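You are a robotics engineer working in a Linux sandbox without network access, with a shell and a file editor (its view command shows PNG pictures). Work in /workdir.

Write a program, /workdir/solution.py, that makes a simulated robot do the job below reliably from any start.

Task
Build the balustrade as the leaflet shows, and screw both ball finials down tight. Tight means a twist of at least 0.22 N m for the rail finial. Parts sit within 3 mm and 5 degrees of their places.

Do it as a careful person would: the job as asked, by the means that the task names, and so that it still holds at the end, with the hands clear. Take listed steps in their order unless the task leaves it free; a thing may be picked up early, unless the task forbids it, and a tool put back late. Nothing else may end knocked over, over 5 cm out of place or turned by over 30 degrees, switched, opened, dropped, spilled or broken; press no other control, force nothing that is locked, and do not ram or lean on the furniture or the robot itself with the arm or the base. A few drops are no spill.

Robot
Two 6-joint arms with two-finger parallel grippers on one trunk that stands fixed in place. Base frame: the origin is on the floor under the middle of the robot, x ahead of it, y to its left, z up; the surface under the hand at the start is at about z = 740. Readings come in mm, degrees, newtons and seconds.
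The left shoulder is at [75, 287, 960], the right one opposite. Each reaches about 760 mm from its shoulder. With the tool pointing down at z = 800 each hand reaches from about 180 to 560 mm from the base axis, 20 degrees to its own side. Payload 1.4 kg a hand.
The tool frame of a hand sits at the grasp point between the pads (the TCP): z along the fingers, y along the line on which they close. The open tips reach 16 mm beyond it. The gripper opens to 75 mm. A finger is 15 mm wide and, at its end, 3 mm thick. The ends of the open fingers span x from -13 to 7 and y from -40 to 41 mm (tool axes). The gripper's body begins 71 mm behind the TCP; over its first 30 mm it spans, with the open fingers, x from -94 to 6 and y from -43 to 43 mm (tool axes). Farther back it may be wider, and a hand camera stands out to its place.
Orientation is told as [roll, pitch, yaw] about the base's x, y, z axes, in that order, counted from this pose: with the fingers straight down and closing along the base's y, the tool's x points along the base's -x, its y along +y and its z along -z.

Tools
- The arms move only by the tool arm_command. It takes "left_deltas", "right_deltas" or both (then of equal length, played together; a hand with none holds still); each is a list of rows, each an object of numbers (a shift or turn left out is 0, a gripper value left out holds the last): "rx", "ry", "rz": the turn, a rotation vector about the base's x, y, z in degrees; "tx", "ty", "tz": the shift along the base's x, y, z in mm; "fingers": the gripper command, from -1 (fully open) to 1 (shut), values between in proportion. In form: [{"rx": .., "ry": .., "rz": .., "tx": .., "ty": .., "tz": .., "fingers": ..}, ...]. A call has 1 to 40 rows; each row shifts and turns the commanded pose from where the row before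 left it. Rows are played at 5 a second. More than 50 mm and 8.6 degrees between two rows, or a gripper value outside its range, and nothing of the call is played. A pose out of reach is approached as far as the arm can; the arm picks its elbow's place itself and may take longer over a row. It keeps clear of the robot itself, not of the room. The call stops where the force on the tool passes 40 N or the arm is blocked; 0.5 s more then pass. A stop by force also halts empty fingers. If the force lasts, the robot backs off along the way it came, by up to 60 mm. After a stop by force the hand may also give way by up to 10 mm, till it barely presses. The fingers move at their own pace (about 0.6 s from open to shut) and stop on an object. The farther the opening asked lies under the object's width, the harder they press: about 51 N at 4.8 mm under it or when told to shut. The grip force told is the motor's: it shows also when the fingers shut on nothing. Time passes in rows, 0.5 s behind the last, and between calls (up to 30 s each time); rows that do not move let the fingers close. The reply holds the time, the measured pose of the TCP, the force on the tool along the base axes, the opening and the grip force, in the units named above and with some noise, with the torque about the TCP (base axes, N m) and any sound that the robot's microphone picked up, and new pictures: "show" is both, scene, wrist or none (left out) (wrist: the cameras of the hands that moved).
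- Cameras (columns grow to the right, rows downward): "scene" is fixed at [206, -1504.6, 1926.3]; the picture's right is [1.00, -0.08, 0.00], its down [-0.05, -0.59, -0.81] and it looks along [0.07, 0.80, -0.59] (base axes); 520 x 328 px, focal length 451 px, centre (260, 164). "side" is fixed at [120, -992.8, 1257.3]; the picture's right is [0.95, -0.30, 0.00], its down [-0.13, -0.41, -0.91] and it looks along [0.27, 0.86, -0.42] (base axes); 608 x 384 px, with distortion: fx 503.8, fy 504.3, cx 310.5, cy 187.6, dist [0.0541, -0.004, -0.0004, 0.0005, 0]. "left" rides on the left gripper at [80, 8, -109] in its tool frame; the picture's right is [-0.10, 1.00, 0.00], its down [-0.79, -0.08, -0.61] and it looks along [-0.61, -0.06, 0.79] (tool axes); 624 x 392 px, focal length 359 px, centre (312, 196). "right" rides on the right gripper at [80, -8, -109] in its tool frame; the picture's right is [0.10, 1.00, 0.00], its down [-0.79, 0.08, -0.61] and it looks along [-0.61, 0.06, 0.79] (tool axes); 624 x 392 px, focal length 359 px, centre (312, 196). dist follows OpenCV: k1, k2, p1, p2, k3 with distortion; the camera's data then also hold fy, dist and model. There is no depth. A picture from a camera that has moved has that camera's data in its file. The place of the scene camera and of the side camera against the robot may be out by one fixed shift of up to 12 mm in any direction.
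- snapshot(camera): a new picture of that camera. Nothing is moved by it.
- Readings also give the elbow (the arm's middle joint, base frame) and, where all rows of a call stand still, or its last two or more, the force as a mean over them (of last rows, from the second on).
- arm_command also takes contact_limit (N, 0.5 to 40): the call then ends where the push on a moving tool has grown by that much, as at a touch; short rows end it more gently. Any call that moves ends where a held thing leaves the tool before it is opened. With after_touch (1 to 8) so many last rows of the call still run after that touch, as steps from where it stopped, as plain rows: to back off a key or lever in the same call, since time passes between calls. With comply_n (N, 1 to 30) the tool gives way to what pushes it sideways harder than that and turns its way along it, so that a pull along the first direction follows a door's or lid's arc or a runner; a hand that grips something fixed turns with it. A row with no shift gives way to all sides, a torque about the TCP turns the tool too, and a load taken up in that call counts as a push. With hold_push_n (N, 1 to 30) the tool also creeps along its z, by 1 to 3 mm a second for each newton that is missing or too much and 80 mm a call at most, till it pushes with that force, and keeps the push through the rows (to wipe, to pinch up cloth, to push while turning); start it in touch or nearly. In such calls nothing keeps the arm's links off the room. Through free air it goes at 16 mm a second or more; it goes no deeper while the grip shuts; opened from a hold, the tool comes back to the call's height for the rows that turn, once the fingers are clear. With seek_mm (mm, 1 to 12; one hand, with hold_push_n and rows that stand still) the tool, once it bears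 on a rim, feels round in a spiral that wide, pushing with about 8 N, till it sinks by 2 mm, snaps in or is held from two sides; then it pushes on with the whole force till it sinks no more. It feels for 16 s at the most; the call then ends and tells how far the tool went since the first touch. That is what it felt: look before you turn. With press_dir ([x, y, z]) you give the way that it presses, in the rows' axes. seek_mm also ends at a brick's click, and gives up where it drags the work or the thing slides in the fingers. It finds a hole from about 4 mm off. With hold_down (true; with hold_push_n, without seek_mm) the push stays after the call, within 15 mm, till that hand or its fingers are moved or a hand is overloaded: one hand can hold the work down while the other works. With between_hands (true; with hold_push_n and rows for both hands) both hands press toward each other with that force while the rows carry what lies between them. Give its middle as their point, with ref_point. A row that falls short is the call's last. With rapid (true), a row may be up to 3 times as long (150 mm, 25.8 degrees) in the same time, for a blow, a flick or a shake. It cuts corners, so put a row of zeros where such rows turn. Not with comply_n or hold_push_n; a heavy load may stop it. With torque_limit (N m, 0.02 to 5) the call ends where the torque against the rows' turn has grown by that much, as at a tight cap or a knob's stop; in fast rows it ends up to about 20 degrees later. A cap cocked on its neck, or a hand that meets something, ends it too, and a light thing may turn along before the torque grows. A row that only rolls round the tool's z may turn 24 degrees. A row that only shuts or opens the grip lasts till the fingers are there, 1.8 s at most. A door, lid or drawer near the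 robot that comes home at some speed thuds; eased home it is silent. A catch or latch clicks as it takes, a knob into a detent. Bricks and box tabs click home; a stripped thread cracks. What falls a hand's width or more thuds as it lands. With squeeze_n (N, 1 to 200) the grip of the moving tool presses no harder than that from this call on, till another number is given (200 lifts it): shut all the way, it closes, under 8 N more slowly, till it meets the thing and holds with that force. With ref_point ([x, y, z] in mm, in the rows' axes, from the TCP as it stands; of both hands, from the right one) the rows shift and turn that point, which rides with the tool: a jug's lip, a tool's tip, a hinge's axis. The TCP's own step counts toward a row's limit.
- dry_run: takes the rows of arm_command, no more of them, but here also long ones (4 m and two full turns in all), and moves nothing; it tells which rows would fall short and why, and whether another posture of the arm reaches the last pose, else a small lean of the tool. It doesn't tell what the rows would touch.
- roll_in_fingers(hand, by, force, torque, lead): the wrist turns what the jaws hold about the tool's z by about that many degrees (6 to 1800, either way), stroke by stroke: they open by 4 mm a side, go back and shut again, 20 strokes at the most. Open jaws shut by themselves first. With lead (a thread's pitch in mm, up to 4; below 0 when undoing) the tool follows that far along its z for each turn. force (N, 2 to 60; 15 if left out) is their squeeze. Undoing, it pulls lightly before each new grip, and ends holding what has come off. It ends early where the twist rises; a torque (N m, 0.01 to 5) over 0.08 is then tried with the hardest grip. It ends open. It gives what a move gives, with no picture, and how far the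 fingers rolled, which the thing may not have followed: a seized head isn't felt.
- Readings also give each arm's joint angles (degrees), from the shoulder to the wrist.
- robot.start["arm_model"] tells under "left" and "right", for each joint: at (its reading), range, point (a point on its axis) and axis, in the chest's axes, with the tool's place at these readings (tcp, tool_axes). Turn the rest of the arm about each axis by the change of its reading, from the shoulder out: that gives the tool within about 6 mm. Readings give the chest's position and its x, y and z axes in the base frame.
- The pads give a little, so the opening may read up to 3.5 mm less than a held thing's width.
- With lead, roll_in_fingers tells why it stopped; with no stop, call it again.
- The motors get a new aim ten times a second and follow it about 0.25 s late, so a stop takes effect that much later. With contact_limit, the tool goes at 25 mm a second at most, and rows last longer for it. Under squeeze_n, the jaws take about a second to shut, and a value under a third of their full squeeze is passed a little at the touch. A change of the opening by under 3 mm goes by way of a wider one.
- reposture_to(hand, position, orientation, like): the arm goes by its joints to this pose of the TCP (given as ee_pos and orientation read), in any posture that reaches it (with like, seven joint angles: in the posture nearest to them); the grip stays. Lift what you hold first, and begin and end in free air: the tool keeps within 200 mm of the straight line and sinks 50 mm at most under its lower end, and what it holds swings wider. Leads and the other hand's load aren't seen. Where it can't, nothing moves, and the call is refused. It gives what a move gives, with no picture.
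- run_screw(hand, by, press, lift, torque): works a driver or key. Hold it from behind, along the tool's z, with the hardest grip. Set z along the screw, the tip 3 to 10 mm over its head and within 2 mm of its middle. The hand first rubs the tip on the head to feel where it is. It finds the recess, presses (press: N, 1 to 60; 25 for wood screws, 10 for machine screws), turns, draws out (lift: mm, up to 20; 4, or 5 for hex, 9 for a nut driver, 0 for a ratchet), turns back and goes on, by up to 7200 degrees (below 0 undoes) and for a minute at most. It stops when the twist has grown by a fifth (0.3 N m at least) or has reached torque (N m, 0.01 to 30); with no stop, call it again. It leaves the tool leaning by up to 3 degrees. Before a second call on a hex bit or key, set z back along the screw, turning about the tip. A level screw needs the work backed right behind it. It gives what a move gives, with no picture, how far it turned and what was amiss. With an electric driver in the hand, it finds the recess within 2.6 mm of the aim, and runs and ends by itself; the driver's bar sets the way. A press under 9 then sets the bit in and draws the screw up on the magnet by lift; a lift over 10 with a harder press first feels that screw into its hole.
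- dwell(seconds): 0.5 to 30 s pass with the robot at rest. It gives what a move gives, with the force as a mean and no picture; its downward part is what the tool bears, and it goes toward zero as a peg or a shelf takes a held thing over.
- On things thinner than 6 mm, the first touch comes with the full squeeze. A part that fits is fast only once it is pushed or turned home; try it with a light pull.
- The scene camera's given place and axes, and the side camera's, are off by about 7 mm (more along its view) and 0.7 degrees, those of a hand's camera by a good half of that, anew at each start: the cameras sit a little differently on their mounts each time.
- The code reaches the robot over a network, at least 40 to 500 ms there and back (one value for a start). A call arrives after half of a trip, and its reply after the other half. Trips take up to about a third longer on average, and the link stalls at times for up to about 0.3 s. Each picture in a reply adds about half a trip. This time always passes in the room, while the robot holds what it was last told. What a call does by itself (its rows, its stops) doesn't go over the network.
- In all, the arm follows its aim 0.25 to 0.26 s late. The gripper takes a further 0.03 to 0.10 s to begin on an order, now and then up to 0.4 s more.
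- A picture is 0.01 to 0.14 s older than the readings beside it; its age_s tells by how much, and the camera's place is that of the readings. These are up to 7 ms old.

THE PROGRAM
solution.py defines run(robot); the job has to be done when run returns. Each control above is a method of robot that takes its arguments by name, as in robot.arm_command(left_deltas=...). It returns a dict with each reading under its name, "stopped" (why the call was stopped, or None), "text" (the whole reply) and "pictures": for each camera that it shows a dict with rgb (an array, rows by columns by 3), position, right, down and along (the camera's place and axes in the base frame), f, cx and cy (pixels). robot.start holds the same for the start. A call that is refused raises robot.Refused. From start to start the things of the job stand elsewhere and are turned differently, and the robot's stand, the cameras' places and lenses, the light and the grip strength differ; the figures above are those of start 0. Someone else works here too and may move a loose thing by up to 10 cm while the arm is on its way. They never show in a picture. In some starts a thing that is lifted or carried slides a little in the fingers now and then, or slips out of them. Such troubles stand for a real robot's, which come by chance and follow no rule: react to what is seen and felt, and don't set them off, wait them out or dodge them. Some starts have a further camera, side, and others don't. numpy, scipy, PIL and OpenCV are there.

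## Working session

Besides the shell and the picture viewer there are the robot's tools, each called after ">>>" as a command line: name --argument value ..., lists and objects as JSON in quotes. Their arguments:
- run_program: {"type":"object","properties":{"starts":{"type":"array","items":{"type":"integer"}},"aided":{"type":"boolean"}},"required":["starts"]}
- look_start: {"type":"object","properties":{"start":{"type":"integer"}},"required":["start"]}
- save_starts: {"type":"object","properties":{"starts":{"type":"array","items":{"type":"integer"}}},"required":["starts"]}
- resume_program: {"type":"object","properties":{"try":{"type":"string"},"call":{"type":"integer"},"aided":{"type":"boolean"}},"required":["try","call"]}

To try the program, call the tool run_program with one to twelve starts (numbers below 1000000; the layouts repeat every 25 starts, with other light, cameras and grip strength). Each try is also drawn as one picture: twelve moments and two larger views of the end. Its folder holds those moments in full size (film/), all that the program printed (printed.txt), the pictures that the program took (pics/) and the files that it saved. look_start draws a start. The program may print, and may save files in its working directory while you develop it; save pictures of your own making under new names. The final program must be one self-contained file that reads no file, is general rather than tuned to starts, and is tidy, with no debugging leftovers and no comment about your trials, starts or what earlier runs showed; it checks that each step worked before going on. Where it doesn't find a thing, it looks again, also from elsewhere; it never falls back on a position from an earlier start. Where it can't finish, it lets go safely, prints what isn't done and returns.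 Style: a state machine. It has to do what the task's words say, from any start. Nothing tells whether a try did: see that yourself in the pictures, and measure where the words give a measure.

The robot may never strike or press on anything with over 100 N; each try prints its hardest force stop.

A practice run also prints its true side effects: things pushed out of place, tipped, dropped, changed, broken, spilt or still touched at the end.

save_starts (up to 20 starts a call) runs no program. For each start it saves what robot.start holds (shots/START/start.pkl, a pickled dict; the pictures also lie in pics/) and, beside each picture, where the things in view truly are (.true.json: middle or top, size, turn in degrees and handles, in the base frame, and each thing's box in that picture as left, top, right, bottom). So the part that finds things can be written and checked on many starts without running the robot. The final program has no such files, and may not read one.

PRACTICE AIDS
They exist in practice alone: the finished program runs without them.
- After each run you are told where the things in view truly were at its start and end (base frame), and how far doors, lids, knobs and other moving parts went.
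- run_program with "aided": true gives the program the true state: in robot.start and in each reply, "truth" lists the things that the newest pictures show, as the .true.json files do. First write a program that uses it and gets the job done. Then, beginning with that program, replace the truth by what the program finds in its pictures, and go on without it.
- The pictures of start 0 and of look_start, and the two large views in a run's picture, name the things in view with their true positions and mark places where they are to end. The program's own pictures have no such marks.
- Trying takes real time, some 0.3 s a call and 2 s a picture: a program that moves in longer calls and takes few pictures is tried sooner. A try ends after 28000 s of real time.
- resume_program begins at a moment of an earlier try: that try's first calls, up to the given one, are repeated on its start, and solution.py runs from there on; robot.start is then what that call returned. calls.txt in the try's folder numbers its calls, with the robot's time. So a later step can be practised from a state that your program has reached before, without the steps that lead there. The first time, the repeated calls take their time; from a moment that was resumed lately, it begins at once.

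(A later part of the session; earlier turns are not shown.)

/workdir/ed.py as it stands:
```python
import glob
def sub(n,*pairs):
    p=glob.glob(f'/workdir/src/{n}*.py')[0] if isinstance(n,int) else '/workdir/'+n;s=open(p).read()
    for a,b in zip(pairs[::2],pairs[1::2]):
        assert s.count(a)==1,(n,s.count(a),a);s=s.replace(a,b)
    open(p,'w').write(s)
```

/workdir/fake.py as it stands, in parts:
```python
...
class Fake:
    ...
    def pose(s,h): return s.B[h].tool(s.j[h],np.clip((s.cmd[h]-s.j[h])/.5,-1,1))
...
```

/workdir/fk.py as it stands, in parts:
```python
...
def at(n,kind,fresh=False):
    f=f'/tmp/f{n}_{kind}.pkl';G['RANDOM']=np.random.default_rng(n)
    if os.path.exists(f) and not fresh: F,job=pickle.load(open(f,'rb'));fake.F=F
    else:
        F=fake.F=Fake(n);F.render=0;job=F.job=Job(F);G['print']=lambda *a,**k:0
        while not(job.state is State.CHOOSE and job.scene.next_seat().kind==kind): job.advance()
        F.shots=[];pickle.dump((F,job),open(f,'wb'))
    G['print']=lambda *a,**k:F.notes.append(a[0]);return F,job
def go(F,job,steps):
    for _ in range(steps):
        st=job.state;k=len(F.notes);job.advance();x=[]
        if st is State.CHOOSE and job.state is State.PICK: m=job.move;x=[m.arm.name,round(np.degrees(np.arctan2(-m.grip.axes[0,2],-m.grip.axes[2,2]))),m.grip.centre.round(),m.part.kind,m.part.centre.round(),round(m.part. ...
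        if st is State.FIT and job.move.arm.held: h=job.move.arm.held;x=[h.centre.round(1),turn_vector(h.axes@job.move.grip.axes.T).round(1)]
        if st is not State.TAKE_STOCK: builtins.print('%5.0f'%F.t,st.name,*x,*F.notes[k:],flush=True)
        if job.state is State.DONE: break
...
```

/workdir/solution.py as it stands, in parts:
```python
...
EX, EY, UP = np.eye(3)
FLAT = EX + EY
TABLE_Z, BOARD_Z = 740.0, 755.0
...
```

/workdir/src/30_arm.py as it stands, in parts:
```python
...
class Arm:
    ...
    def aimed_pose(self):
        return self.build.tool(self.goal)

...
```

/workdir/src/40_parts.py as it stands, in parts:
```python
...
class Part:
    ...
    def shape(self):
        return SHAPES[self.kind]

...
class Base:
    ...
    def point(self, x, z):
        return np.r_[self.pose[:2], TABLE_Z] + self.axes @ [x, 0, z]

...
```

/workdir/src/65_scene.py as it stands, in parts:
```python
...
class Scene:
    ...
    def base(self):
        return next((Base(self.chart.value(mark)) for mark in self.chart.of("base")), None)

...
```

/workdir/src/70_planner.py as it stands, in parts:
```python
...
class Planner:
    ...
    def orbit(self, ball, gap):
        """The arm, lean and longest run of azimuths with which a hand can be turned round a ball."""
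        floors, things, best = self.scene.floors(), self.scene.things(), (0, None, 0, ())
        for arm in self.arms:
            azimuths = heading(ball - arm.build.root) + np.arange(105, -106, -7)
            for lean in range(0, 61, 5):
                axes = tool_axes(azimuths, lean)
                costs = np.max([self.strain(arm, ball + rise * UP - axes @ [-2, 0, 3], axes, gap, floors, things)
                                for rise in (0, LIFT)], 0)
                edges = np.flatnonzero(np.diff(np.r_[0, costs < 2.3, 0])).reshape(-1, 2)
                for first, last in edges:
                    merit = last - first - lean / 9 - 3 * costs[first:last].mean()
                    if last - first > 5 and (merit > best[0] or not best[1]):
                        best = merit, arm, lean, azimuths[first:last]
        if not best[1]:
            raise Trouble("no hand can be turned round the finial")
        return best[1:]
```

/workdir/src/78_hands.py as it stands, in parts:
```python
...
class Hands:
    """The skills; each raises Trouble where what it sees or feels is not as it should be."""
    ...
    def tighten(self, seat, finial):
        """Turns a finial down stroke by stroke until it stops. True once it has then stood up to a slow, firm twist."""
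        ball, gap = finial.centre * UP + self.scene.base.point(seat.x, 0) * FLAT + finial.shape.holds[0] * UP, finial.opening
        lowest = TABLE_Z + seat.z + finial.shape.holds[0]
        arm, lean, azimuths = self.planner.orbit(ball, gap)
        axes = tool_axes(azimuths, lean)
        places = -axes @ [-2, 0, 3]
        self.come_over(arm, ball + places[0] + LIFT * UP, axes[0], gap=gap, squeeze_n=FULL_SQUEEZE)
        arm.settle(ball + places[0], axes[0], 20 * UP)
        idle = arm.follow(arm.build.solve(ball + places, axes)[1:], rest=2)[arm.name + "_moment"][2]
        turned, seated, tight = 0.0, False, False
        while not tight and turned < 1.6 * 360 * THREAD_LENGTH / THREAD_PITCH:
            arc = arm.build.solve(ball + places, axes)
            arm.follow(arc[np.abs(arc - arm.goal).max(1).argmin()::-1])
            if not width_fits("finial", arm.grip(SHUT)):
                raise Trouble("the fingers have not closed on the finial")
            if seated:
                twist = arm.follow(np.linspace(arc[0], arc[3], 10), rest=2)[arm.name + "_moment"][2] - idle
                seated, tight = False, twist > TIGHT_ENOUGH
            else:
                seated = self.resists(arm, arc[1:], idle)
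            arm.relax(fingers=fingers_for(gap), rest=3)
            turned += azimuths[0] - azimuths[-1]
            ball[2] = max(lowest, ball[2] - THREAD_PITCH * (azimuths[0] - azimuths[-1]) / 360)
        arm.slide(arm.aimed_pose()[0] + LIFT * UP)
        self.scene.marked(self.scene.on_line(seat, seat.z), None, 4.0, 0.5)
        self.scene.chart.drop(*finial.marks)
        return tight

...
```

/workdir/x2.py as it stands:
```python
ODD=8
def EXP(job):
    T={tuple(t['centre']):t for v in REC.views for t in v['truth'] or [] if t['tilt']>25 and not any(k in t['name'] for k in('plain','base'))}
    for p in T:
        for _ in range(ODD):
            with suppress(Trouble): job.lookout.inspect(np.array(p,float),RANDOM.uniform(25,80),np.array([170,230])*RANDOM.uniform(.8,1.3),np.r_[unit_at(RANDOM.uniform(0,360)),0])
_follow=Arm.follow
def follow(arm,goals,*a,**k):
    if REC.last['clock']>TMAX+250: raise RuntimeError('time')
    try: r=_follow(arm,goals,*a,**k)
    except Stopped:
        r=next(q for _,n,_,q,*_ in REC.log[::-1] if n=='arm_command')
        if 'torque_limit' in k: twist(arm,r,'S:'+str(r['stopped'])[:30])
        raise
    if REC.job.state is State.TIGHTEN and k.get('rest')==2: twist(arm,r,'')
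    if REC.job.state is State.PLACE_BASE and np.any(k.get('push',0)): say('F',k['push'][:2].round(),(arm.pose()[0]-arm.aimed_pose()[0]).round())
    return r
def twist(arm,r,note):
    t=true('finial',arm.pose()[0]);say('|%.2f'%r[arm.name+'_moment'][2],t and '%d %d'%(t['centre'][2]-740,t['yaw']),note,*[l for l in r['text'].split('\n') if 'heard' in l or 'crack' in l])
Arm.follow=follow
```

```bash
cd /workdir && cat > /tmp/e.py <<'E'
import sys;sys.path.insert(0,'/workdir')
from ed import sub
sub(78,'''        ball, gap = finial.centre * UP + self.scene.base.point(seat.x, 0) * FLAT + finial.shape.holds[0] * UP, finial.opening
        lowest = TABLE_Z + seat.z + finial.shape.holds[0]
        arm, lean, azimuths = self.planner.orbit(ball, gap)
''','''        lowest, gap = self.scene.base.point(seat.x, seat.z + finial.shape.holds[0]), finial.opening
        ball = lowest + max(finial.centre[2] - TABLE_Z - seat.z, 0) * UP
        arm, lean, azimuths = self.planner.orbit(lowest, gap)
''','max(lowest, ball[2]','max(lowest[2], ball[2]')
sub(70,'for rise in (0, LIFT)]','for rise in (0, LIFT + 10)]')
E
python3 /tmp/e.py; (BOOST="{'016_':2,'017_':3}" PROCS=1 nohup python3 train.py Finder net/f4.npy 35 0.003 net/f3.npy > net/f4.log 2>&1 &) ; cat > /tmp/d1.py <<'E'
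import sys;sys.path.insert(0,'/workdir')
from fk import *
F,job=at(13,'rail');print=builtins.print
rel=Hands.release
def release(s,arm,lands,h):
    p,A=arm.pose();t=F.held[arm.name][0];print('model',p+A@arm.held.centre,'true',t['centre'],'lands',lands.centre,'aim',arm.aimed_pose()[0],p,F.pose(arm.name)[0],t['axes'][:,2]);rel(s,arm,lands,h)
Hands.release=release
go(F,job,12)
E
python3 /tmp/d1.py
```

```text
  945 CHOOSE
  952 CHOOSE
  952 CHOOSE right 25 [ 5.  0. 15.] rail [286. 204. 765.] 0 None
  974 PICK
model [448.23 -41.81 915.23] true [448.6  -41.38 914.91] lands [449.89 -40.5  919.  ] aim [449.69 -42.55 933.74] [448.4  -43.66 931.55] [448.72 -43.97 931.93] [0.01 0.   1.  ]
 1014 FIT rail:1.9/-4
 1026 CHECK Step 6: the rail is in place.
 1034 CHOOSE
 1034 CHOOSE right -5 [ 3.  0. 13.] collar [ 240. -276.  761.] 0 None
```

```bash
cd /workdir && ln -sf g5.npy net/gauge.npy && python3 build.py dev x2.py MAXT=8 TMAX=2600
```

```text
637329 chars
```

>>> run_program --starts '[155,158,160,162,164,165,166,169,171,172,173,174]' --aided true

```text
start 155: the program ran to its end; ended at 1776 s after 678 calls; force stops 0; side effects: none; picture: runs/019_start155/film.png
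truly, at the start (base frame, mm): balustrade base middle [512.0, -145.0, 844.0], turned -93.0 degrees; post foot cover middle [383.0, 156.0, 764.0], turned -19.0 degrees; post foot cover middle [315.0, 317.0, 749.0], turned 70.0 degrees; plain baluster middle [508.0, 213.0, 837.0], turned -93.0 degrees; plain baluster middle [505.0, 153.0, 837.0], turned -93.0 degrees; plain baluster middle [503.0, 93.0, 837.0], turned -93.0 degrees; baluster sleeve middle [258.0, -18.0, 763.0], turned 169.0 degrees; baluster cup middle [407.0, 307.0, 758.0], turned 178.0 degrees; baluster sleeve middle [503.0, 47.0, 778.0], turned -172.0 degrees; baluster bead middle [468.0, -344.0, 771.0], turned 172.0 degrees; baluster bead middle [375.0, -597.0, 756.0], turned -57.0 degrees; slim urn middle [443.0, -640.0, 771.0], turned -127.0 degrees; top rail middle [319.0, -148.0, 771.0], turned -92.0 degrees; finial collar middle [290.0, -375.0, 761.0], turned -90.0 degrees; finial collar middle [394.0, -265.0, 746.0], turned 176.0 degrees; rail finial middle [542.0, -524.0, 778.0], turned 37.0 degrees
truly, at the end (base frame, mm): balustrade base middle [512.0, -145.0, 844.0], turned -94.0 degrees; post foot cover middle [504.0, -269.0, 789.0], turned -64.0 degrees; post foot cover middle [520.0, -20.0, 789.0], turned 96.0 degrees; plain baluster middle [512.0, -145.0, 837.0], turned -79.0 degrees; plain baluster middle [516.0, -85.0, 837.0], turned -137.0 degrees; plain baluster middle [508.0, -205.0, 837.0], turned -166.0 degrees; baluster sleeve middle [516.0, -85.0, 803.0], turned 99.0 degrees; baluster cup middle [512.0, -145.0, 795.0], turned -14.0 degrees; baluster sleeve middle [509.0, -205.0, 803.0], turned 179.0 degrees; baluster bead middle [508.0, -205.0, 842.0], turned -127.0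 degrees; baluster bead middle [516.0, -84.0, 842.0], turned 16.0 degrees; slim urn middle [512.0, -145.0, 841.0], turned 127.0 degrees; top rail middle [513.0, -144.0, 919.0], turned 86.0 degrees; finial collar middle [504.0, -269.0, 934.0], turned 69.0 degrees; finial collar middle [520.0, -21.0, 934.0], turned -49.0 degrees; rail finial middle [504.0, -270.0, 963.0], turned 82.0 degrees
filled 18 troubles 0 cpu 60

start 158: the program ran to its end; ended at 612 s after 285 calls; force stops 0; side effects: none; picture: runs/019_start158/film.png
truly, at the start (base frame, mm): balustrade base middle [665.0, 35.0, 844.0], turned -25.0 degrees; post foot cover middle [675.0, 257.0, 757.0], turned 104.0 degrees; post foot cover middle [382.0, 481.0, 749.0], turned -136.0 degrees; plain baluster middle [626.0, 371.0, 837.0], turned -95.0 degrees; plain baluster middle [620.0, 311.0, 837.0], turned -95.0 degrees; plain baluster middle [614.0, 251.0, 837.0], turned -95.0 degrees; baluster sleeve middle [520.0, 234.0, 778.0], turned 59.0 degrees; baluster cup middle [442.0, 386.0, 770.0], turned -149.0 degrees; baluster sleeve middle [349.0, -14.0, 763.0], turned 160.0 degrees; baluster bead middle [487.0, -160.0, 756.0], turned 15.0 degrees; baluster bead middle [556.0, -373.0, 771.0], turned -49.0 degrees; slim urn middle [452.0, -467.0, 771.0], turned -7.0 degrees; top rail middle [422.0, -11.0, 771.0], turned -89.0 degrees; finial collar middle [390.0, -452.0, 746.0], turned -13.0 degrees; finial collar middle [390.0, -295.0, 761.0], turned -90.0 degrees; rail finial middle [364.0, -390.0, 778.0], turned -84.0 degrees
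truly, at the end (base frame, mm): balustrade base middle [528.0, 31.0, 844.0], turned -66.0 degrees; post foot cover middle [681.0, 261.0, 749.0], turned 97.0 degrees; post foot cover middle [579.0, -83.0, 789.0], turned 127.0 degrees; plain baluster middle [626.0, 392.0, 837.0], turned -99.0 degrees; plain baluster middle [617.0, 332.0, 837.0], turned -99.0 degrees; plain baluster middle [607.0, 273.0, 837.0], turned -99.0 degrees; baluster sleeve middle [513.0, 261.0, 778.0], turned 55.0 degrees; baluster cup middle [444.0, 417.0, 770.0], turned -152.0 degrees; baluster sleeve middle [349.0, -14.0, 763.0], turned 160.0 degrees; baluster bead middle [460.0, -240.0, 771.0], turned -69.0 degrees; baluster bead middle [556.0, -373.0, 771.0], turned -49.0 degrees; slim urn middle [452.0, -467.0, 771.0], turned -7.0 degrees; top rail middle [410.0, -13.0, 771.0], turned -83.0 degrees; finial collar middle [390.0, -452.0, 746.0], turned -13.0 degrees; finial collar middle [390.0, -295.0, 761.0], turned -90.0 degrees; rail finial middle [364.0, -390.0, 778.0], turned -84.0 degrees
filled 1 troubles 9 cpu 54

start 160: the program ran to its end; ended at 1776 s after 718 calls; force stops 0; side effects: none; picture: runs/019_start160/film.png
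truly, at the start (base frame, mm): balustrade base middle [574.0, -68.0, 844.0], turned -26.0 degrees; post foot cover middle [389.0, 217.0, 764.0], turned -72.0 degrees; post foot cover middle [438.0, 374.0, 749.0], turned 136.0 degrees; plain baluster middle [560.0, 275.0, 837.0], turned -90.0 degrees; plain baluster middle [560.0, 215.0, 837.0], turned -90.0 degrees; plain baluster middle [560.0, 155.0, 837.0], turned -90.0 degrees; baluster sleeve middle [330.0, 120.0, 778.0], turned 172.0 degrees; baluster cup middle [479.0, 225.0, 770.0], turned -96.0 degrees; baluster sleeve middle [633.0, 208.0, 752.0], turned 93.0 degrees; baluster bead middle [477.0, -186.0, 760.0], turned -160.0 degrees; baluster bead middle [553.0, -491.0, 771.0], turned 13.0 degrees; slim urn middle [560.0, -332.0, 786.0], turned -176.0 degrees; top rail middle [360.0, -90.0, 771.0], turned -90.0 degrees; finial collar middle [479.0, -549.0, 746.0], turned 65.0 degrees; finial collar middle [340.0, -395.0, 761.0], turned -90.0 degrees; rail finial middle [298.0, -267.0, 763.0], turned 130.0 degrees
truly, at the end (base frame, mm): balustrade base middle [518.0, -63.0, 844.0], turned -51.0 degrees; post foot cover middle [597.0, -160.0, 789.0], turned -111.0 degrees; post foot cover middle [439.0, 34.0, 789.0], turned 108.0 degrees; plain baluster middle [480.0, -16.0, 837.0], turned -80.0 degrees; plain baluster middle [556.0, -109.0, 837.0], turned -128.0 degrees; plain baluster middle [518.0, -63.0, 837.0], turned -116.0 degrees; baluster sleeve middle [556.0, -110.0, 803.0], turned -179.0 degrees; baluster cup middle [518.0, -63.0, 795.0], turned -88.0 degrees; baluster sleeve middle [480.0, -16.0, 803.0], turned -123.0 degrees; baluster bead middle [479.0, -16.0, 842.0], turned -178.0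 degrees; baluster bead middle [557.0, -109.0, 842.0], turned 82.0 degrees; slim urn middle [518.0, -62.0, 841.0], turned -106.0 degrees; top rail middle [518.0, -64.0, 919.0], turned -51.0 degrees; finial collar middle [597.0, -160.0, 934.0], turned 39.0 degrees; finial collar middle [439.0, 33.0, 934.0], turned -20.0 degrees; rail finial middle [439.0, 34.0, 963.0], turned -167.0 degrees
filled 18 troubles 0 cpu 51

start 162: the program ran to its end; ended at 1731 s after 671 calls; force stops 0; side effects: none; picture: runs/019_start162/film.png
truly, at the start (base frame, mm): balustrade base middle [524.0, -41.0, 844.0], turned -179.0 degrees; post foot cover middle [526.0, 286.0, 757.0], turned 34.0 degrees; post foot cover middle [335.0, 233.0, 764.0], turned -82.0 degrees; plain baluster middle [462.0, 265.0, 837.0], turned -91.0 degrees; plain baluster middle [462.0, 205.0, 837.0], turned -91.0 degrees; plain baluster middle [461.0, 145.0, 837.0], turned -91.0 degrees; baluster sleeve middle [218.0, 342.0, 763.0], turned -39.0 degrees; baluster cup middle [345.0, 372.0, 755.0], turned 151.0 degrees; baluster sleeve middle [335.0, 60.0, 763.0], turned -99.0 degrees; baluster bead middle [274.0, -469.0, 771.0], turned -89.0 degrees; baluster bead middle [444.0, -497.0, 771.0], turned -31.0 degrees; slim urn middle [296.0, -287.0, 786.0], turned -30.0 degrees; top rail middle [260.0, -90.0, 771.0], turned -90.0 degrees; finial collar middle [329.0, -205.0, 746.0], turned 137.0 degrees; finial collar middle [413.0, -170.0, 746.0], turned 90.0 degrees; rail finial middle [349.0, -418.0, 778.0], turned 14.0 degrees
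truly, at the end (base frame, mm): balustrade base middle [491.0, -83.0, 844.0], turned 163.0 degrees; post foot cover middle [371.0, -46.0, 789.0], turned 148.0 degrees; post foot cover middle [610.0, -120.0, 789.0], turned -123.0 degrees; plain baluster middle [548.0, -101.0, 837.0], turned -83.0 degrees; plain baluster middle [433.0, -66.0, 837.0], turned -85.0 degrees; plain baluster middle [491.0, -83.0, 837.0], turned -84.0 degrees; baluster sleeve middle [433.0, -66.0, 803.0], turned -43.0 degrees; baluster cup middle [490.0, -84.0, 795.0], turned 171.0 degrees; baluster sleeve middle [548.0, -101.0, 803.0], turned -68.0 degrees; baluster bead middle [549.0, -101.0, 842.0], turned -47.0 degrees; baluster bead middle [433.0, -65.0, 842.0], turned 23.0 degrees; slim urn middle [490.0, -83.0, 841.0], turned 109.0 degrees; top rail middle [491.0, -83.0, 919.0], turned 162.0 degrees; finial collar middle [372.0, -47.0, 934.0], turned 142.0 degrees; finial collar middle [611.0, -120.0, 934.0], turned 13.0 degrees; rail finial middle [610.0, -120.0, 963.0], turned 8.0 degrees
filled 18 troubles 0 cpu 45

start 164: the program ran to its end; ended at 1763 s after 715 calls; force stops 0; side effects: none; picture: runs/019_start164/film.png
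truly, at the start (base frame, mm): balustrade base middle [412.0, 392.0, 844.0], turned -135.0 degrees; post foot cover middle [328.0, 574.0, 749.0], turned -140.0 degrees; post foot cover middle [57.0, 550.0, 756.0], turned 31.0 degrees; plain baluster middle [195.0, 595.0, 837.0], turned -39.0 degrees; plain baluster middle [242.0, 557.0, 837.0], turned -39.0 degrees; plain baluster middle [288.0, 519.0, 837.0], turned -39.0 degrees; baluster sleeve middle [139.0, 585.0, 778.0], turned -161.0 degrees; baluster cup middle [272.0, 658.0, 755.0], turned -87.0 degrees; baluster sleeve middle [522.0, 307.0, 763.0], turned 98.0 degrees; baluster bead middle [664.0, 234.0, 760.0], turned -52.0 degrees; baluster bead middle [704.0, -73.0, 756.0], turned -61.0 degrees; slim urn middle [623.0, -28.0, 786.0], turned 160.0 degrees; top rail middle [297.0, 128.0, 749.0], turned -46.0 degrees; finial collar middle [470.0, 11.0, 761.0], turned -45.0 degrees; finial collar middle [513.0, 177.0, 746.0], turned -87.0 degrees; rail finial middle [506.0, 63.0, 778.0], turned -45.0 degrees
truly, at the end (base frame, mm): balustrade base middle [411.0, 392.0, 844.0], turned -135.0 degrees; post foot cover middle [498.0, 481.0, 789.0], turned -82.0 degrees; post foot cover middle [323.0, 303.0, 789.0], turned 4.0 degrees; plain baluster middle [369.0, 349.0, 837.0], turned -102.0 degrees; plain baluster middle [411.0, 392.0, 837.0], turned -173.0 degrees; plain baluster middle [453.0, 435.0, 837.0], turned -149.0 degrees; baluster sleeve middle [452.0, 434.0, 803.0], turned 148.0 degrees; baluster cup middle [410.0, 392.0, 795.0], turned -125.0 degrees; baluster sleeve middle [369.0, 350.0, 803.0], turned -49.0 degrees; baluster bead middle [368.0, 349.0, 842.0], turned -117.0 degrees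; baluster bead middle [453.0, 434.0, 842.0], turned -74.0 degrees; slim urn middle [410.0, 392.0, 841.0], turned -179.0 degrees; top rail middle [411.0, 392.0, 919.0], turned 45.0 degrees; finial collar middle [499.0, 481.0, 934.0], turned -38.0 degrees; finial collar middle [323.0, 302.0, 934.0], turned -103.0 degrees; rail finial middle [499.0, 481.0, 963.0], turned 45.0 degrees
filled 18 troubles 2 cpu 51

start 165: the program ran to its end; ended at 1545 s after 596 calls; force stops 0; side effects: none; picture: runs/019_start165/film.png
truly, at the start (base frame, mm): balustrade base middle [400.0, -90.0, 844.0], turned -90.0 degrees; post foot cover middle [281.0, 239.0, 764.0], turned -119.0 degrees; post foot cover middle [391.0, 379.0, 749.0], turned 8.0 degrees; plain baluster middle [410.0, 275.0, 837.0], turned -90.0 degrees; plain baluster middle [410.0, 215.0, 837.0], turned -90.0 degrees; plain baluster middle [410.0, 155.0, 837.0], turned -90.0 degrees; baluster sleeve middle [215.0, 197.0, 778.0], turned -54.0 degrees; baluster sleeve middle [310.0, 82.0, 763.0], turned -5.0 degrees; baluster bead middle [291.0, -282.0, 771.0], turned -46.0 degrees; baluster bead middle [219.0, -567.0, 756.0], turned 43.0 degrees; slim urn middle [288.0, -416.0, 786.0], turned -179.0 degrees; top rail middle [205.0, -95.0, 771.0], turned -94.0 degrees; finial collar middle [190.0, -325.0, 761.0], turned -90.0 degrees; finial collar middle [190.0, -395.0, 761.0], turned -90.0 degrees; rail finial middle [230.0, -501.0, 778.0], turned -97.0 degrees; rail finial middle [432.0, -323.0, 778.0], turned -174.0 degrees
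truly, at the end (base frame, mm): balustrade base middle [401.0, -90.0, 844.0], turned -90.0 degrees; post foot cover middle [401.0, -215.0, 789.0], turned -113.0 degrees; post foot cover middle [400.0, 36.0, 789.0], turned 123.0 degrees; plain baluster middle [401.0, -90.0, 837.0], turned -107.0 degrees; plain baluster middle [400.0, -30.0, 837.0], turned -144.0 degrees; plain baluster middle [401.0, -150.0, 837.0], turned -156.0 degrees; baluster sleeve middle [400.0, -30.0, 803.0], turned 109.0 degrees; baluster sleeve middle [401.0, -149.0, 803.0], turned -119.0 degrees; baluster bead middle [401.0, -149.0, 842.0], turned 44.0 degrees; baluster bead middle [400.0, -30.0, 842.0], turned -84.0 degrees; slim urn middle [401.0, -89.0, 841.0], turned 139.0 degrees; top rail middle [401.0, -91.0, 919.0], turned -90.0 degrees; finial collar middle [401.0, 34.0, 934.0], turned -143.0 degrees; finial collar middle [401.0, -214.0, 934.0], turned -168.0 degrees; rail finial middle [401.0, -215.0, 963.0], turned -77.0 degrees; rail finial middle [400.0, 35.0, 963.0], turned -165.0 degrees
filled 18 troubles 0 cpu 44

start 166: the program ran to its end; ended at 1731 s after 708 calls; force stops 0; side effects: none; picture: runs/019_start166/film.png
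truly, at the start (base frame, mm): balustrade base middle [600.0, -27.0, 844.0], turned 27.0 degrees; post foot cover middle [642.0, 292.0, 749.0], turned -133.0 degrees; post foot cover middle [388.0, 421.0, 749.0], turned 43.0 degrees; plain baluster middle [560.0, 325.0, 837.0], turned -90.0 degrees; plain baluster middle [560.0, 265.0, 837.0], turned -90.0 degrees; plain baluster middle [560.0, 205.0, 837.0], turned -90.0 degrees; baluster sleeve middle [358.0, 229.0, 778.0], turned 60.0 degrees; baluster cup middle [293.0, 399.0, 755.0], turned 35.0 degrees; baluster sleeve middle [459.0, 419.0, 763.0], turned -65.0 degrees; baluster bead middle [562.0, -280.0, 771.0], turned -96.0 degrees; baluster bead middle [490.0, -240.0, 771.0], turned 43.0 degrees; slim urn middle [339.0, -498.0, 771.0], turned -137.0 degrees; top rail middle [379.0, -33.0, 771.0], turned -94.0 degrees; finial collar middle [299.0, -193.0, 746.0], turned -116.0 degrees; finial collar middle [340.0, -345.0, 761.0], turned -90.0 degrees; rail finial middle [498.0, -568.0, 756.0], turned -156.0 degrees
truly, at the end (base frame, mm): balustrade base middle [520.0, -42.0, 844.0], turned 56.0 degrees; post foot cover middle [450.0, -145.0, 789.0], turned -180.0 degrees; post foot cover middle [590.0, 61.0, 789.0], turned 52.0 degrees; plain baluster middle [486.0, -92.0, 837.0], turned -105.0 degrees; plain baluster middle [554.0, 8.0, 837.0], turned -129.0 degrees; plain baluster middle [520.0, -42.0, 837.0], turned -96.0 degrees; baluster sleeve middle [553.0, 8.0, 803.0], turned -28.0 degrees; baluster cup middle [520.0, -41.0, 795.0], turned 19.0 degrees; baluster sleeve middle [486.0, -91.0, 803.0], turned -82.0 degrees; baluster bead middle [486.0, -91.0, 842.0], turned -88.0 degrees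; baluster bead middle [553.0, 8.0, 842.0], turned 27.0 degrees; slim urn middle [520.0, -41.0, 841.0], turned 168.0 degrees; top rail middle [520.0, -42.0, 919.0], turned -124.0 degrees; finial collar middle [449.0, -146.0, 934.0], turned -169.0 degrees; finial collar middle [591.0, 61.0, 934.0], turned -107.0 degrees; rail finial middle [590.0, 61.0, 963.0], turned -66.0 degrees
filled 18 troubles 0 cpu 53

start 169: the program ran to its end; ended at 2056 s after 743 calls; force stops 0; side effects: none; picture: runs/019_start169/film.png
truly, at the start (base frame, mm): balustrade base middle [552.0, 439.0, 844.0], turned -104.0 degrees; post foot cover middle [321.0, 648.0, 749.0], turned -36.0 degrees; plain baluster middle [237.0, 626.0, 837.0], turned -45.0 degrees; plain baluster middle [279.0, 583.0, 837.0], turned -45.0 degrees; plain baluster middle [322.0, 541.0, 837.0], turned -45.0 degrees; baluster sleeve middle [286.0, 394.0, 763.0], turned -98.0 degrees; baluster cup middle [167.0, 573.0, 770.0], turned 89.0 degrees; baluster sleeve middle [192.0, 696.0, 763.0], turned 90.0 degrees; baluster bead middle [429.0, 62.0, 756.0], turned 45.0 degrees; baluster bead middle [658.0, 100.0, 771.0], turned -109.0 degrees; slim urn middle [605.0, -47.0, 786.0], turned 80.0 degrees; top rail middle [356.0, 220.0, 771.0], turned -46.0 degrees; finial collar middle [506.0, 46.0, 761.0], turned -45.0 degrees; finial collar middle [511.0, 163.0, 746.0], turned 156.0 degrees; rail finial middle [639.0, 180.0, 778.0], turned 127.0 degrees; rail finial middle [569.0, 130.0, 778.0], turned 9.0 degrees
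truly, at the end (base frame, mm): balustrade base middle [551.0, 438.0, 844.0], turned -104.0 degrees; post foot cover middle [581.0, 559.0, 789.0], turned -137.0 degrees; post foot cover middle [521.0, 316.0, 789.0], turned 126.0 degrees; plain baluster middle [551.0, 438.0, 837.0], turned -54.0 degrees; plain baluster middle [566.0, 496.0, 837.0], turned -137.0 degrees; plain baluster middle [537.0, 380.0, 837.0], turned -150.0 degrees; baluster sleeve middle [566.0, 497.0, 803.0], turned -178.0 degrees; baluster cup middle [551.0, 438.0, 795.0], turned 57.0 degrees; baluster sleeve middle [537.0, 380.0, 803.0], turned 58.0 degrees; baluster bead middle [565.0, 497.0, 842.0], turned 60.0 degrees; baluster bead middle [537.0, 380.0, 842.0], turned -58.0 degrees; slim urn middle [551.0, 438.0, 841.0], turned 77.0 degrees; top rail middle [551.0, 437.0, 919.0], turned -104.0 degrees; finial collar middle [581.0, 558.0, 934.0], turned 36.0 degrees; finial collar middle [521.0, 316.0, 934.0], turned -176.0 degrees; rail finial middle [581.0, 559.0, 963.0], turned -173.0 degrees
filled 18 troubles 2 cpu 64

start 171: the program ran to its end; ended at 1099 s after 473 calls; force stops 0; side effects: bal urn0 is still touched; picture: runs/019_start171/film.png
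truly, at the start (base frame, mm): balustrade base middle [702.0, 96.0, 844.0], turned 168.0 degrees; post foot cover middle [507.0, 317.0, 764.0], turned 74.0 degrees; post foot cover middle [627.0, 449.0, 749.0], turned -130.0 degrees; plain baluster middle [560.0, 475.0, 837.0], turned -90.0 degrees; plain baluster middle [560.0, 415.0, 837.0], turned -90.0 degrees; plain baluster middle [560.0, 355.0, 837.0], turned -90.0 degrees; baluster sleeve middle [259.0, 426.0, 751.0], turned 89.0 degrees; baluster cup middle [468.0, 581.0, 755.0], turned 156.0 degrees; baluster sleeve middle [406.0, 363.0, 778.0], turned -142.0 degrees; baluster bead middle [594.0, -257.0, 756.0], turned 119.0 degrees; baluster bead middle [279.0, -99.0, 771.0], turned -45.0 degrees; slim urn middle [316.0, -305.0, 786.0], turned 52.0 degrees; top rail middle [360.0, 114.0, 771.0], turned -90.0 degrees; finial collar middle [296.0, 137.0, 746.0], turned -156.0 degrees; finial collar middle [416.0, -366.0, 746.0], turned 13.0 degrees; rail finial middle [434.0, 31.0, 763.0], turned 125.0 degrees
truly, at the end (base frame, mm): balustrade base middle [505.0, 124.0, 844.0], turned 117.0 degrees; post foot cover middle [448.0, 236.0, 789.0], turned 25.0 degrees; post foot cover middle [561.0, 13.0, 789.0], turned -57.0 degrees; plain baluster middle [532.0, 71.0, 837.0], turned -118.0 degrees; plain baluster middle [504.0, 124.0, 837.0], turned -106.0 degrees; plain baluster middle [478.0, 178.0, 837.0], turned -108.0 degrees; baluster sleeve middle [532.0, 71.0, 803.0], turned 86.0 degrees; baluster cup middle [504.0, 124.0, 795.0], turned -111.0 degrees; baluster sleeve middle [478.0, 178.0, 803.0], turned -27.0 degrees; baluster bead middle [532.0, 72.0, 842.0], turned 151.0 degrees; baluster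 bead middle [279.0, -99.0, 771.0], turned -45.0 degrees; slim urn middle [313.0, -307.0, 830.0], turned 52.0 degrees; top rail middle [363.0, 121.0, 771.0], turned -87.0 degrees; finial collar middle [294.0, 140.0, 746.0], turned -158.0 degrees; finial collar middle [416.0, -366.0, 746.0], turned 13.0 degrees; rail finial middle [434.0, 31.0, 763.0], turned 125.0 degrees
filled 9 troubles 9 cpu 42

start 172: the program ran to its end; ended at 1284 s after 542 calls; force stops 0; side effects: bal finial0 is still touched; picture: runs/019_start172/film.png
truly, at the start (base frame, mm): balustrade base middle [464.0, 19.0, 844.0], turned -92.0 degrees; post foot cover middle [324.0, 418.0, 764.0], turned 11.0 degrees; post foot cover middle [239.0, 323.0, 764.0], turned -91.0 degrees; plain baluster middle [460.0, 375.0, 837.0], turned -90.0 degrees; plain baluster middle [460.0, 315.0, 837.0], turned -90.0 degrees; plain baluster middle [460.0, 255.0, 837.0], turned -90.0 degrees; baluster sleeve middle [253.0, 170.0, 751.0], turned -180.0 degrees; baluster cup middle [182.0, 232.0, 762.0], turned -80.0 degrees; baluster sleeve middle [185.0, 458.0, 763.0], turned 30.0 degrees; baluster bead middle [362.0, -437.0, 756.0], turned -82.0 degrees; baluster bead middle [431.0, -202.0, 771.0], turned 48.0 degrees; slim urn middle [258.0, -465.0, 771.0], turned 121.0 degrees; top rail middle [329.0, 31.0, 749.0], turned -94.0 degrees; finial collar middle [194.0, -60.0, 746.0], turned 167.0 degrees; finial collar middle [240.0, -295.0, 761.0], turned -90.0 degrees; rail finial middle [325.0, -355.0, 778.0], turned -97.0 degrees
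truly, at the end (base frame, mm): balustrade base middle [463.0, 168.0, 844.0], turned -80.0 degrees; post foot cover middle [442.0, 291.0, 789.0], turned 75.0 degrees; post foot cover middle [484.0, 44.0, 789.0], turned -123.0 degrees; plain baluster middle [463.0, 168.0, 837.0], turned -108.0 degrees; plain baluster middle [453.0, 227.0, 837.0], turned -51.0 degrees; plain baluster middle [473.0, 109.0, 837.0], turned -50.0 degrees; baluster sleeve middle [473.0, 109.0, 803.0], turned -84.0 degrees; baluster cup middle [463.0, 168.0, 795.0], turned 121.0 degrees; baluster sleeve middle [453.0, 227.0, 803.0], turned -131.0 degrees; baluster bead middle [473.0, 109.0, 842.0], turned 66.0 degrees; baluster bead middle [454.0, 227.0, 842.0], turned 76.0 degrees; slim urn middle [464.0, 168.0, 841.0], turned 111.0 degrees; top rail middle [463.0, 167.0, 919.0], turned -80.0 degrees; finial collar middle [442.0, 292.0, 934.0], turned -93.0 degrees; finial collar middle [484.0, 45.0, 934.0], turned -38.0 degrees; rail finial middle [442.0, 291.0, 970.0], turned -118.0 degrees
filled 14 troubles 9 cpu 52

start 173: the program ran to its end; ended at 1900 s after 692 calls; force stops 0; side effects: none; picture: runs/019_start173/film.png
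truly, at the start (base frame, mm): balustrade base middle [458.0, 0.0, 844.0], turned -89.0 degrees; post foot cover middle [391.0, 464.0, 749.0], turned -16.0 degrees; post foot cover middle [255.0, 446.0, 757.0], turned -170.0 degrees; plain baluster middle [472.0, 365.0, 837.0], turned -92.0 degrees; plain baluster middle [470.0, 305.0, 837.0], turned -92.0 degrees; plain baluster middle [468.0, 245.0, 837.0], turned -92.0 degrees; baluster sleeve middle [316.0, 116.0, 763.0], turned 85.0 degrees; baluster cup middle [376.0, 286.0, 770.0], turned 103.0 degrees; baluster sleeve middle [337.0, 220.0, 778.0], turned -9.0 degrees; baluster bead middle [366.0, -204.0, 771.0], turned 39.0 degrees; baluster bead middle [400.0, -483.0, 756.0], turned 56.0 degrees; slim urn middle [577.0, -321.0, 771.0], turned -75.0 degrees; top rail middle [253.0, 13.0, 771.0], turned -92.0 degrees; finial collar middle [240.0, -225.0, 761.0], turned -90.0 degrees; finial collar middle [348.0, -40.0, 746.0], turned -81.0 degrees; rail finial middle [247.0, -448.0, 763.0], turned -126.0 degrees
truly, at the end (base frame, mm): balustrade base middle [461.0, -1.0, 844.0], turned -89.0 degrees; post foot cover middle [459.0, 124.0, 789.0], turned 87.0 degrees; post foot cover middle [462.0, -125.0, 789.0], turned -170.0 degrees; plain baluster middle [462.0, -61.0, 837.0], turned -85.0 degrees; plain baluster middle [461.0, -1.0, 837.0], turned -123.0 degrees; plain baluster middle [460.0, 59.0, 837.0], turned -53.0 degrees; baluster sleeve middle [462.0, -61.0, 803.0], turned -3.0 degrees; baluster cup middle [461.0, -1.0, 795.0], turned 158.0 degrees; baluster sleeve middle [459.0, 60.0, 803.0], turned -87.0 degrees; baluster bead middle [460.0, 60.0, 842.0], turned 129.0 degrees; baluster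 bead middle [461.0, -61.0, 842.0], turned 99.0 degrees; slim urn middle [461.0, -1.0, 841.0], turned 95.0 degrees; top rail middle [460.0, -1.0, 919.0], turned -89.0 degrees; finial collar middle [462.0, -126.0, 934.0], turned -83.0 degrees; finial collar middle [459.0, 124.0, 934.0], turned -74.0 degrees; rail finial middle [462.0, -126.0, 963.0], turned 37.0 degrees
filled 18 troubles 1 cpu 58

start 174: the program ran to its end; ended at 1738 s after 678 calls; force stops 0; side effects: none; picture: runs/019_start174/film.png
truly, at the start (base frame, mm): balustrade base middle [589.0, -84.0, 844.0], turned -17.0 degrees; post foot cover middle [514.0, 364.0, 757.0], turned 121.0 degrees; post foot cover middle [358.0, 255.0, 764.0], turned -122.0 degrees; plain baluster middle [510.0, 286.0, 837.0], turned -97.0 degrees; plain baluster middle [502.0, 226.0, 837.0], turned -97.0 degrees; plain baluster middle [494.0, 167.0, 837.0], turned -97.0 degrees; baluster sleeve middle [267.0, 311.0, 778.0], turned -178.0 degrees; baluster cup middle [353.0, 341.0, 770.0], turned -17.0 degrees; baluster sleeve middle [240.0, -124.0, 763.0], turned 7.0 degrees; baluster bead middle [452.0, -453.0, 771.0], turned -35.0 degrees; baluster bead middle [370.0, -550.0, 756.0], turned -178.0 degrees; slim urn middle [557.0, -336.0, 786.0], turned 158.0 degrees; top rail middle [310.0, -90.0, 771.0], turned -90.0 degrees; finial collar middle [305.0, -320.0, 761.0], turned -90.0 degrees; finial collar middle [429.0, -547.0, 746.0], turned -140.0 degrees; rail finial middle [373.0, -161.0, 763.0], turned -67.0 degrees
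truly, at the end (base frame, mm): balustrade base middle [486.0, -91.0, 844.0], turned -34.0 degrees; post foot cover middle [590.0, -161.0, 789.0], turned -2.0 degrees; post foot cover middle [382.0, -22.0, 789.0], turned 168.0 degrees; plain baluster middle [486.0, -91.0, 837.0], turned -118.0 degrees; plain baluster middle [437.0, -58.0, 837.0], turned -83.0 degrees; plain baluster middle [536.0, -125.0, 837.0], turned -82.0 degrees; baluster sleeve middle [436.0, -58.0, 803.0], turned 160.0 degrees; baluster cup middle [486.0, -91.0, 795.0], turned -134.0 degrees; baluster sleeve middle [535.0, -125.0, 803.0], turned -38.0 degrees; baluster bead middle [437.0, -57.0, 842.0], turned -9.0 degrees; baluster bead middle [536.0, -124.0, 842.0], turned -146.0 degrees; slim urn middle [486.0, -91.0, 841.0], turned -152.0 degrees; top rail middle [485.0, -91.0, 919.0], turned -34.0 degrees; finial collar middle [383.0, -22.0, 934.0], turned -53.0 degrees; finial collar middle [591.0, -162.0, 934.0], turned -163.0 degrees; rail finial middle [382.0, -22.0, 963.0], turned -65.0 degrees
filled 18 troubles 0 cpu 42
```

```bash
cd /workdir; for s in 158 171 172; do echo == $s; grep -v "CHECK look.*Step" runs/019_start$s/dev.txt | cut -c1-230 | tail -n $([ $s = 158 ] && echo 40 || echo 22); done; grep -h Trouble runs/019_start{164,169,173}/dev.txt | cut -c1-250
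```

```text
== 158
135/56 PLACE_BASE tow left -1 [-14.  53.] [666.   34.7 -24.7] -> [642.2  70.7 -33.7] F [-2.  8.] [ 4.  3. -0.] F [-3.  8.] [ 3. -3.  0.] now [646.9  66.6 -32.4]
169/73 PLACE_BASE tow left -1 [-26.  15.] [647.4  67.1 -32.3] -> [621.7  82.6 -32. ] F [-9.  5.] [-2. -3. -2.] F [-8.  5.] [-2. -5. -2.] F [-8.  6.] [-2. -5. -2.] F [-7.  7.] [-2. -5. -1.] F [-7.  7.] [-2. -4. -1.] now [618.8  75.
217/93 PLACE_BASE tow right -1 [-26.  15.] [618.9  74.8 -31.9] -> [593.1  90.2 -31.7] F [-9.  5.] [ 3. -1.  1.] F [-9.  5.] [ 5. -5.  1.] F [-9.  5.] [ 5. -5.  1.] F [-10.   6.] [ 5. -4.  1.] F [-10.   6.] [ 4. -4.  1.] F [-11.   
251/111 PLACE_BASE tow right -1 [-26.  15.] [603.   77.7 -32.6] -> [577.4  93.2 -32.3] F [-9.  5.] [ 5. -2.  2.] F [-9.  5.] [ 6. -5.  1.] F [-10.   5.] [ 6. -5.  1.] F [-11.   5.] [ 6. -4.  2.] F [-12.   6.] [ 5. -4.  2.] F [-12.
292/126 PLACE_BASE tow left 1 [-28. -48.] [572.1  95.3 -32.6] -> [561.6  68.8 -45.1] F [-3. -5.] [ 0.  0. -0.] F [-3. -5.] [ 0.  1. -1.] now [559.1  74.4 -44.2]
339/145 PLACE_BASE tow right 1 [-14. -53.] [559.3  74.7 -44.7] -> [562.2  36.1 -55. ] F [-2. -7.] [-1.  0. -1.] F [-2. -7.] [-3.  6. -1.] F [-1. -8.] [-3.  5. -1.] F [-1. -8.] [-3.  5. -1.] F [-1. -8.] [-3.  3. -1.] now [556.3  39
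360/155 PICK bead R20 [ 487. -160.  757.] t0 REST e [1.  0.1 0.5] gap 37.6
374/162 SET_DOWN load [0.7 0.  6.1] e [ 0.6 -1.1  0.9] seen [0] rel 
412/181 PLACE_BASE tow right 1 [-53. -14.] [555.1  41.8 -54.5] -> [525.1  40.6 -66.7] F [-7. -2.] [ 1. -9. -1.] F [-7. -1.] [  3. -11.  -1.] F [-7.  0.] [  2. -11.  -1.] F [-7.  1.] [  2. -10.  -1.] F [-8.  2.] [  2. -10.  -1.] F 
438/192 PICK cover L0 [391. 510. 749.] t0 REST e [ 3.4  0.6 -0.1] gap 48.1
450/199 SET_DOWN load [ 1.4 -0.  10.9] e [ 1.9 -0.1 -0.1] seen [0] rel 
501/218 PICK cover R55 [399. 280. 764.] t0  e [ 0.6  0.5 -0. ] gap 48.1
527/231 FIT x125 drop15 load [4.1 0.1 9.4] e [ 0.8 -2.4  0.1] seen [0] entry true [2.1 0.3] z185 t0 rel true [ 0.4 -1.1] z62 t0
542/236 CHOOSE Trouble: there is no way to take the cover to its seat.
551/242 CHOOSE Trouble: there is no way to take the cover to its seat.
559/248 CHOOSE Trouble: there is no way to take the cover to its seat.
568/254 CHOOSE Trouble: there is no way to take the cover to its seat.
576/260 CHOOSE Trouble: there is no way to take the cover to its seat.
585/266 CHOOSE Trouble: there is no way to take the cover to its seat.
594/273 CHOOSE Trouble: there is no way to take the cover to its seat.
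603/279 CHOOSE Trouble: there is no way to take the cover to its seat.
612/285 CHOOSE Trouble: there is no way to take the cover to its seat.
== 171
513/221 PICK cover L-10 [299.  79. 749.] t0  Trouble: the fingers do not get round the cover.
535/234 PICK cover L-10 [299.  79. 749.] t0  Trouble: the fingers do not get round the cover.
561/249 PICK cover L-10 [299.  79. 749.] t0  e [ 1.4 -4.2 -0. ] gap 48.0
585/260 FIT x-125 drop60 load [-0.7  0.  12.9] e [0.2 0.4 1.2] seen [0] entry true [-2.   1.9] z182 t1 rel true [-0.7  0.1] z107 t1
619/274 PICK rod L50 [560. 489. 836.] t0  e [-0.1  1.1 -0.1] gap 10.8
649/285 FIT x60 drop0 load [33.1 -0.1 31.5] e [0.1 0.2 0.6] seen [-1, 0] entry true [-1.  -0.9] z125 t1 rel true [-0.1  0.9] z97 t0
677/297 PICK rod L50 [557. 428. 837.] t0  e [-0.7  0.8  0. ] gap 10.8
712/310 FIT x0 drop0 load [31.9  0.  30.7] e [-0.8  0.1 -0.4] seen [-1, 0] entry  rel true [-0.4  1.3] z97 t0
733/320 PICK rod L45 [555. 368. 837.] t0  e [-0.5  0.2 -0. ] gap 10.8
768/333 FIT x-60 drop0 load [30.9 -0.1 34.9] e [ 0.1  0.5 -0.3] seen [-1, 0] entry  rel true [-0.4  0.5] z97 t0
793/345 PICK sleeve L75 [258. 427. 751.] t88 REST e [-0.8  1.1 -0.2] gap 21.7
811/352 SET_DOWN load [14.  -0.1 13.8] e [-0.3  0.2  1.3] seen [0] rel 
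839/362 PICK sleeve R60 [ 358. -175.  778.] t0  e [0.8 0.4 0. ] gap 22.0
866/376 FIT x60 drop0 load [8.4 0.1 6.3] e [-0.2 -0.1 -0.2] seen [0] entry true [3.1 0.4] z205 t179 rel true [0.8 0.4] z63 t179
902/389 PICK cup L-35 [467. 581. 755.] t0  e [-2.  -0.5  0. ] gap 36.3
936/404 FIT x0 drop0 load [-0.4 -0.1  6. ] e [ 0.2 -0.4  0.6] seen [0] entry true [-0.5 -0.9] z198 t1 rel true [-0.5 -0.9] z55 t2
967/416 PICK sleeve L-45 [402. 381. 778.] t0  e [ 0.1  1.  -0.1] gap 21.4
1001/431 FIT x-60 drop0 load [-10.1  -0.    9.4] e [-0.6 -0.4  0.8] seen [0] entry true [-0.8 -0.4] z204 t0 rel true [-0.8 -0.4] z63 t1
1036/444 PICK bead R45 [ 594. -257.  757.] t0  e [0.4 1.3 0.6] gap 37.5
1055/454 FIT x60 drop0 load [ 1.1 -0.   5.8] e [ 0.1 -0.1 -0.5] seen [0] entry true [-0.5 -0. ] z200 t0 rel true [-1.4  0.4] z102 t0
1094/469 PICK urn L60 [ 317. -305.  786.] t0  e [1.2 0.7 0.2] gap 44.0 Trouble: the left arm was held up: stopped in row 7 (left hand): the arm was blocked; the commanded pose is now the measured one.
1098/473 RECOVER Trouble: the left arm was held up: stopped in row 1 (left hand): the arm was blocked; the commanded pose is now the measured one.
== 172
767/315 PICK urn R55 [ 258. -466.  771.] t0  e [ 0.  -1.9  0.2] gap 44.5
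795/328 FIT x0 drop0 load [ 3.7 -0.   8.1] e [ 0.1 -0.4  1.3] seen [0] entry true [-0.  1.] z214 t0 rel true [-1.  1.] z101 t0
819/339 PICK bead R55 [ 431. -202.  771.] t0  e [ 0.1 -0.1  0.5] gap 37.8
843/348 FIT x-60 drop0 load [-0.2 -0.1  5.8] e [ 0.8 -1.5  0.1] seen [0] entry true [-0.2  4.9] z198 t0 WIGGLE 2 9.9 WIGGLE 3.5 10.2 WIGGLE 5 10.0 Trouble: the bead does not go in.
886/369 FIT x-60 drop0 load [-0.7 -0.2  6.3] e [ 0.1 -0.9  0.3] seen [0] entry true [-0.1  1.9] z201 t1 rel true [0.9 1.9] z102 t0
911/380 PICK bead R20 [ 362. -437.  757.] t0  e [ 0.3 -0.3  0.9] gap 38.0
935/391 FIT x60 drop15 load [ 0.4 -0.1  6.1] e [-0.8 -1.3  0.8] seen [0] entry true [-2.  1.] z198 t0 rel true [-1.   0.1] z117 t0
980/406 PICK rail R40 [329.  31. 749.] t0  e [-0.7 -0.3 -0.4] gap 35.8
1021/422 FIT x0 drop0 load [ 6.2 -0.  14.1] e [ 0.6 -1.2 -0.5] seen [0, -1] entry true [0.9 2. ] z221 t0 WIGGLE 2 5.6 rel true [1. 0.] z179 t0
1057/436 PICK collar L-20 [194. -60. 746.] t0  e [ 0.4  1.2 -0.3] gap 33.2
1083/447 FIT x-125 drop0 load [ 2.3  0.  15.1] e [0.7 0.4 0.5] seen [0] entry true [-1.1  0.6] z219 t0 rel true [-0.1 -0.4] z194 t0
1131/463 PICK collar L55 [ 240. -295.  761.] t0  e [-1.8  0.8 -0.2] gap 33.2
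1153/473 FIT x125 drop0 load [ 5.8 -0.  13.1] e [-0.   1.5 -0.5] seen [0] entry true [0.  1.4] z220 t0 rel true [0.  1.4] z194 t0
1188/486 PICK finial R60 [ 325. -356.  778.] t0  e [-0.8 -1.  -0. ] gap 34.0
1214/497 FIT x-125 drop0 load [ 5.9 -0.1  8.9] e [0.4 0.  0.4] seen [0] entry true [1.9 1.7] z233 t1 Trouble: the right arm was held up: out of reach.
1232/504 FIT x-125 drop0 Trouble: something is in the right arm's way.
1239/510 FIT x-125 drop0 Trouble: something is in the right arm's way.
1246/516 FIT x-125 drop0 Trouble: something is in the right arm's way.
1253/522 FIT x-125 drop0 Trouble: something is in the right arm's way.
1264/529 SET_DOWN Trouble: the right arm was held up: stopped in row 11 (right hand): the arm was blocked; the commanded pose is now the measured one.
1274/535 SET_DOWN Trouble: something is in the right arm's way.
1283/542 SET_DOWN Trouble: the right arm was held up: stopped in row 7 (right hand): the arm was blocked; the commanded pose is now the measured one.
154/62 PICK cover L40 [ 64. 552. 767.] t19 REST Trouble: the cover has been moved.
1140/495 FIT x-125 drop0 load [ 5.  -0.1 14.1] e [ 1.1  2.3 -0.2] seen [0] entry true [-5.1  0. ] z220 t1 WIGGLE 2 9.4 WIGGLE 3.5 9.9 WIGGLE 5 9.6 Trouble: the collar does not go in.
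439/149 SET_DOWN Trouble: the left arm was held up: stopped in row 34 (left hand): the held thing left the tool; the commanded pose is now the measured one.
926/348 PICK urn L60 [604. -48. 786.] t0  e [-0.1  0.2  0.2] gap 44.0 Trouble: the left arm was held up: stopped in row 7 (left hand): the held thing left the tool; the commanded pose is now the measured one.
863/345 FIT x0 drop0 load [0.7 0.1 3.5] e [-0.1 -1.9 -0.4] seen [0] entry true [2.1 6. ] z218 t5 WIGGLE 2 6.6 WIGGLE 3.5 6.7 WIGGLE 5 6.4 Trouble: the urn does not go in.
```

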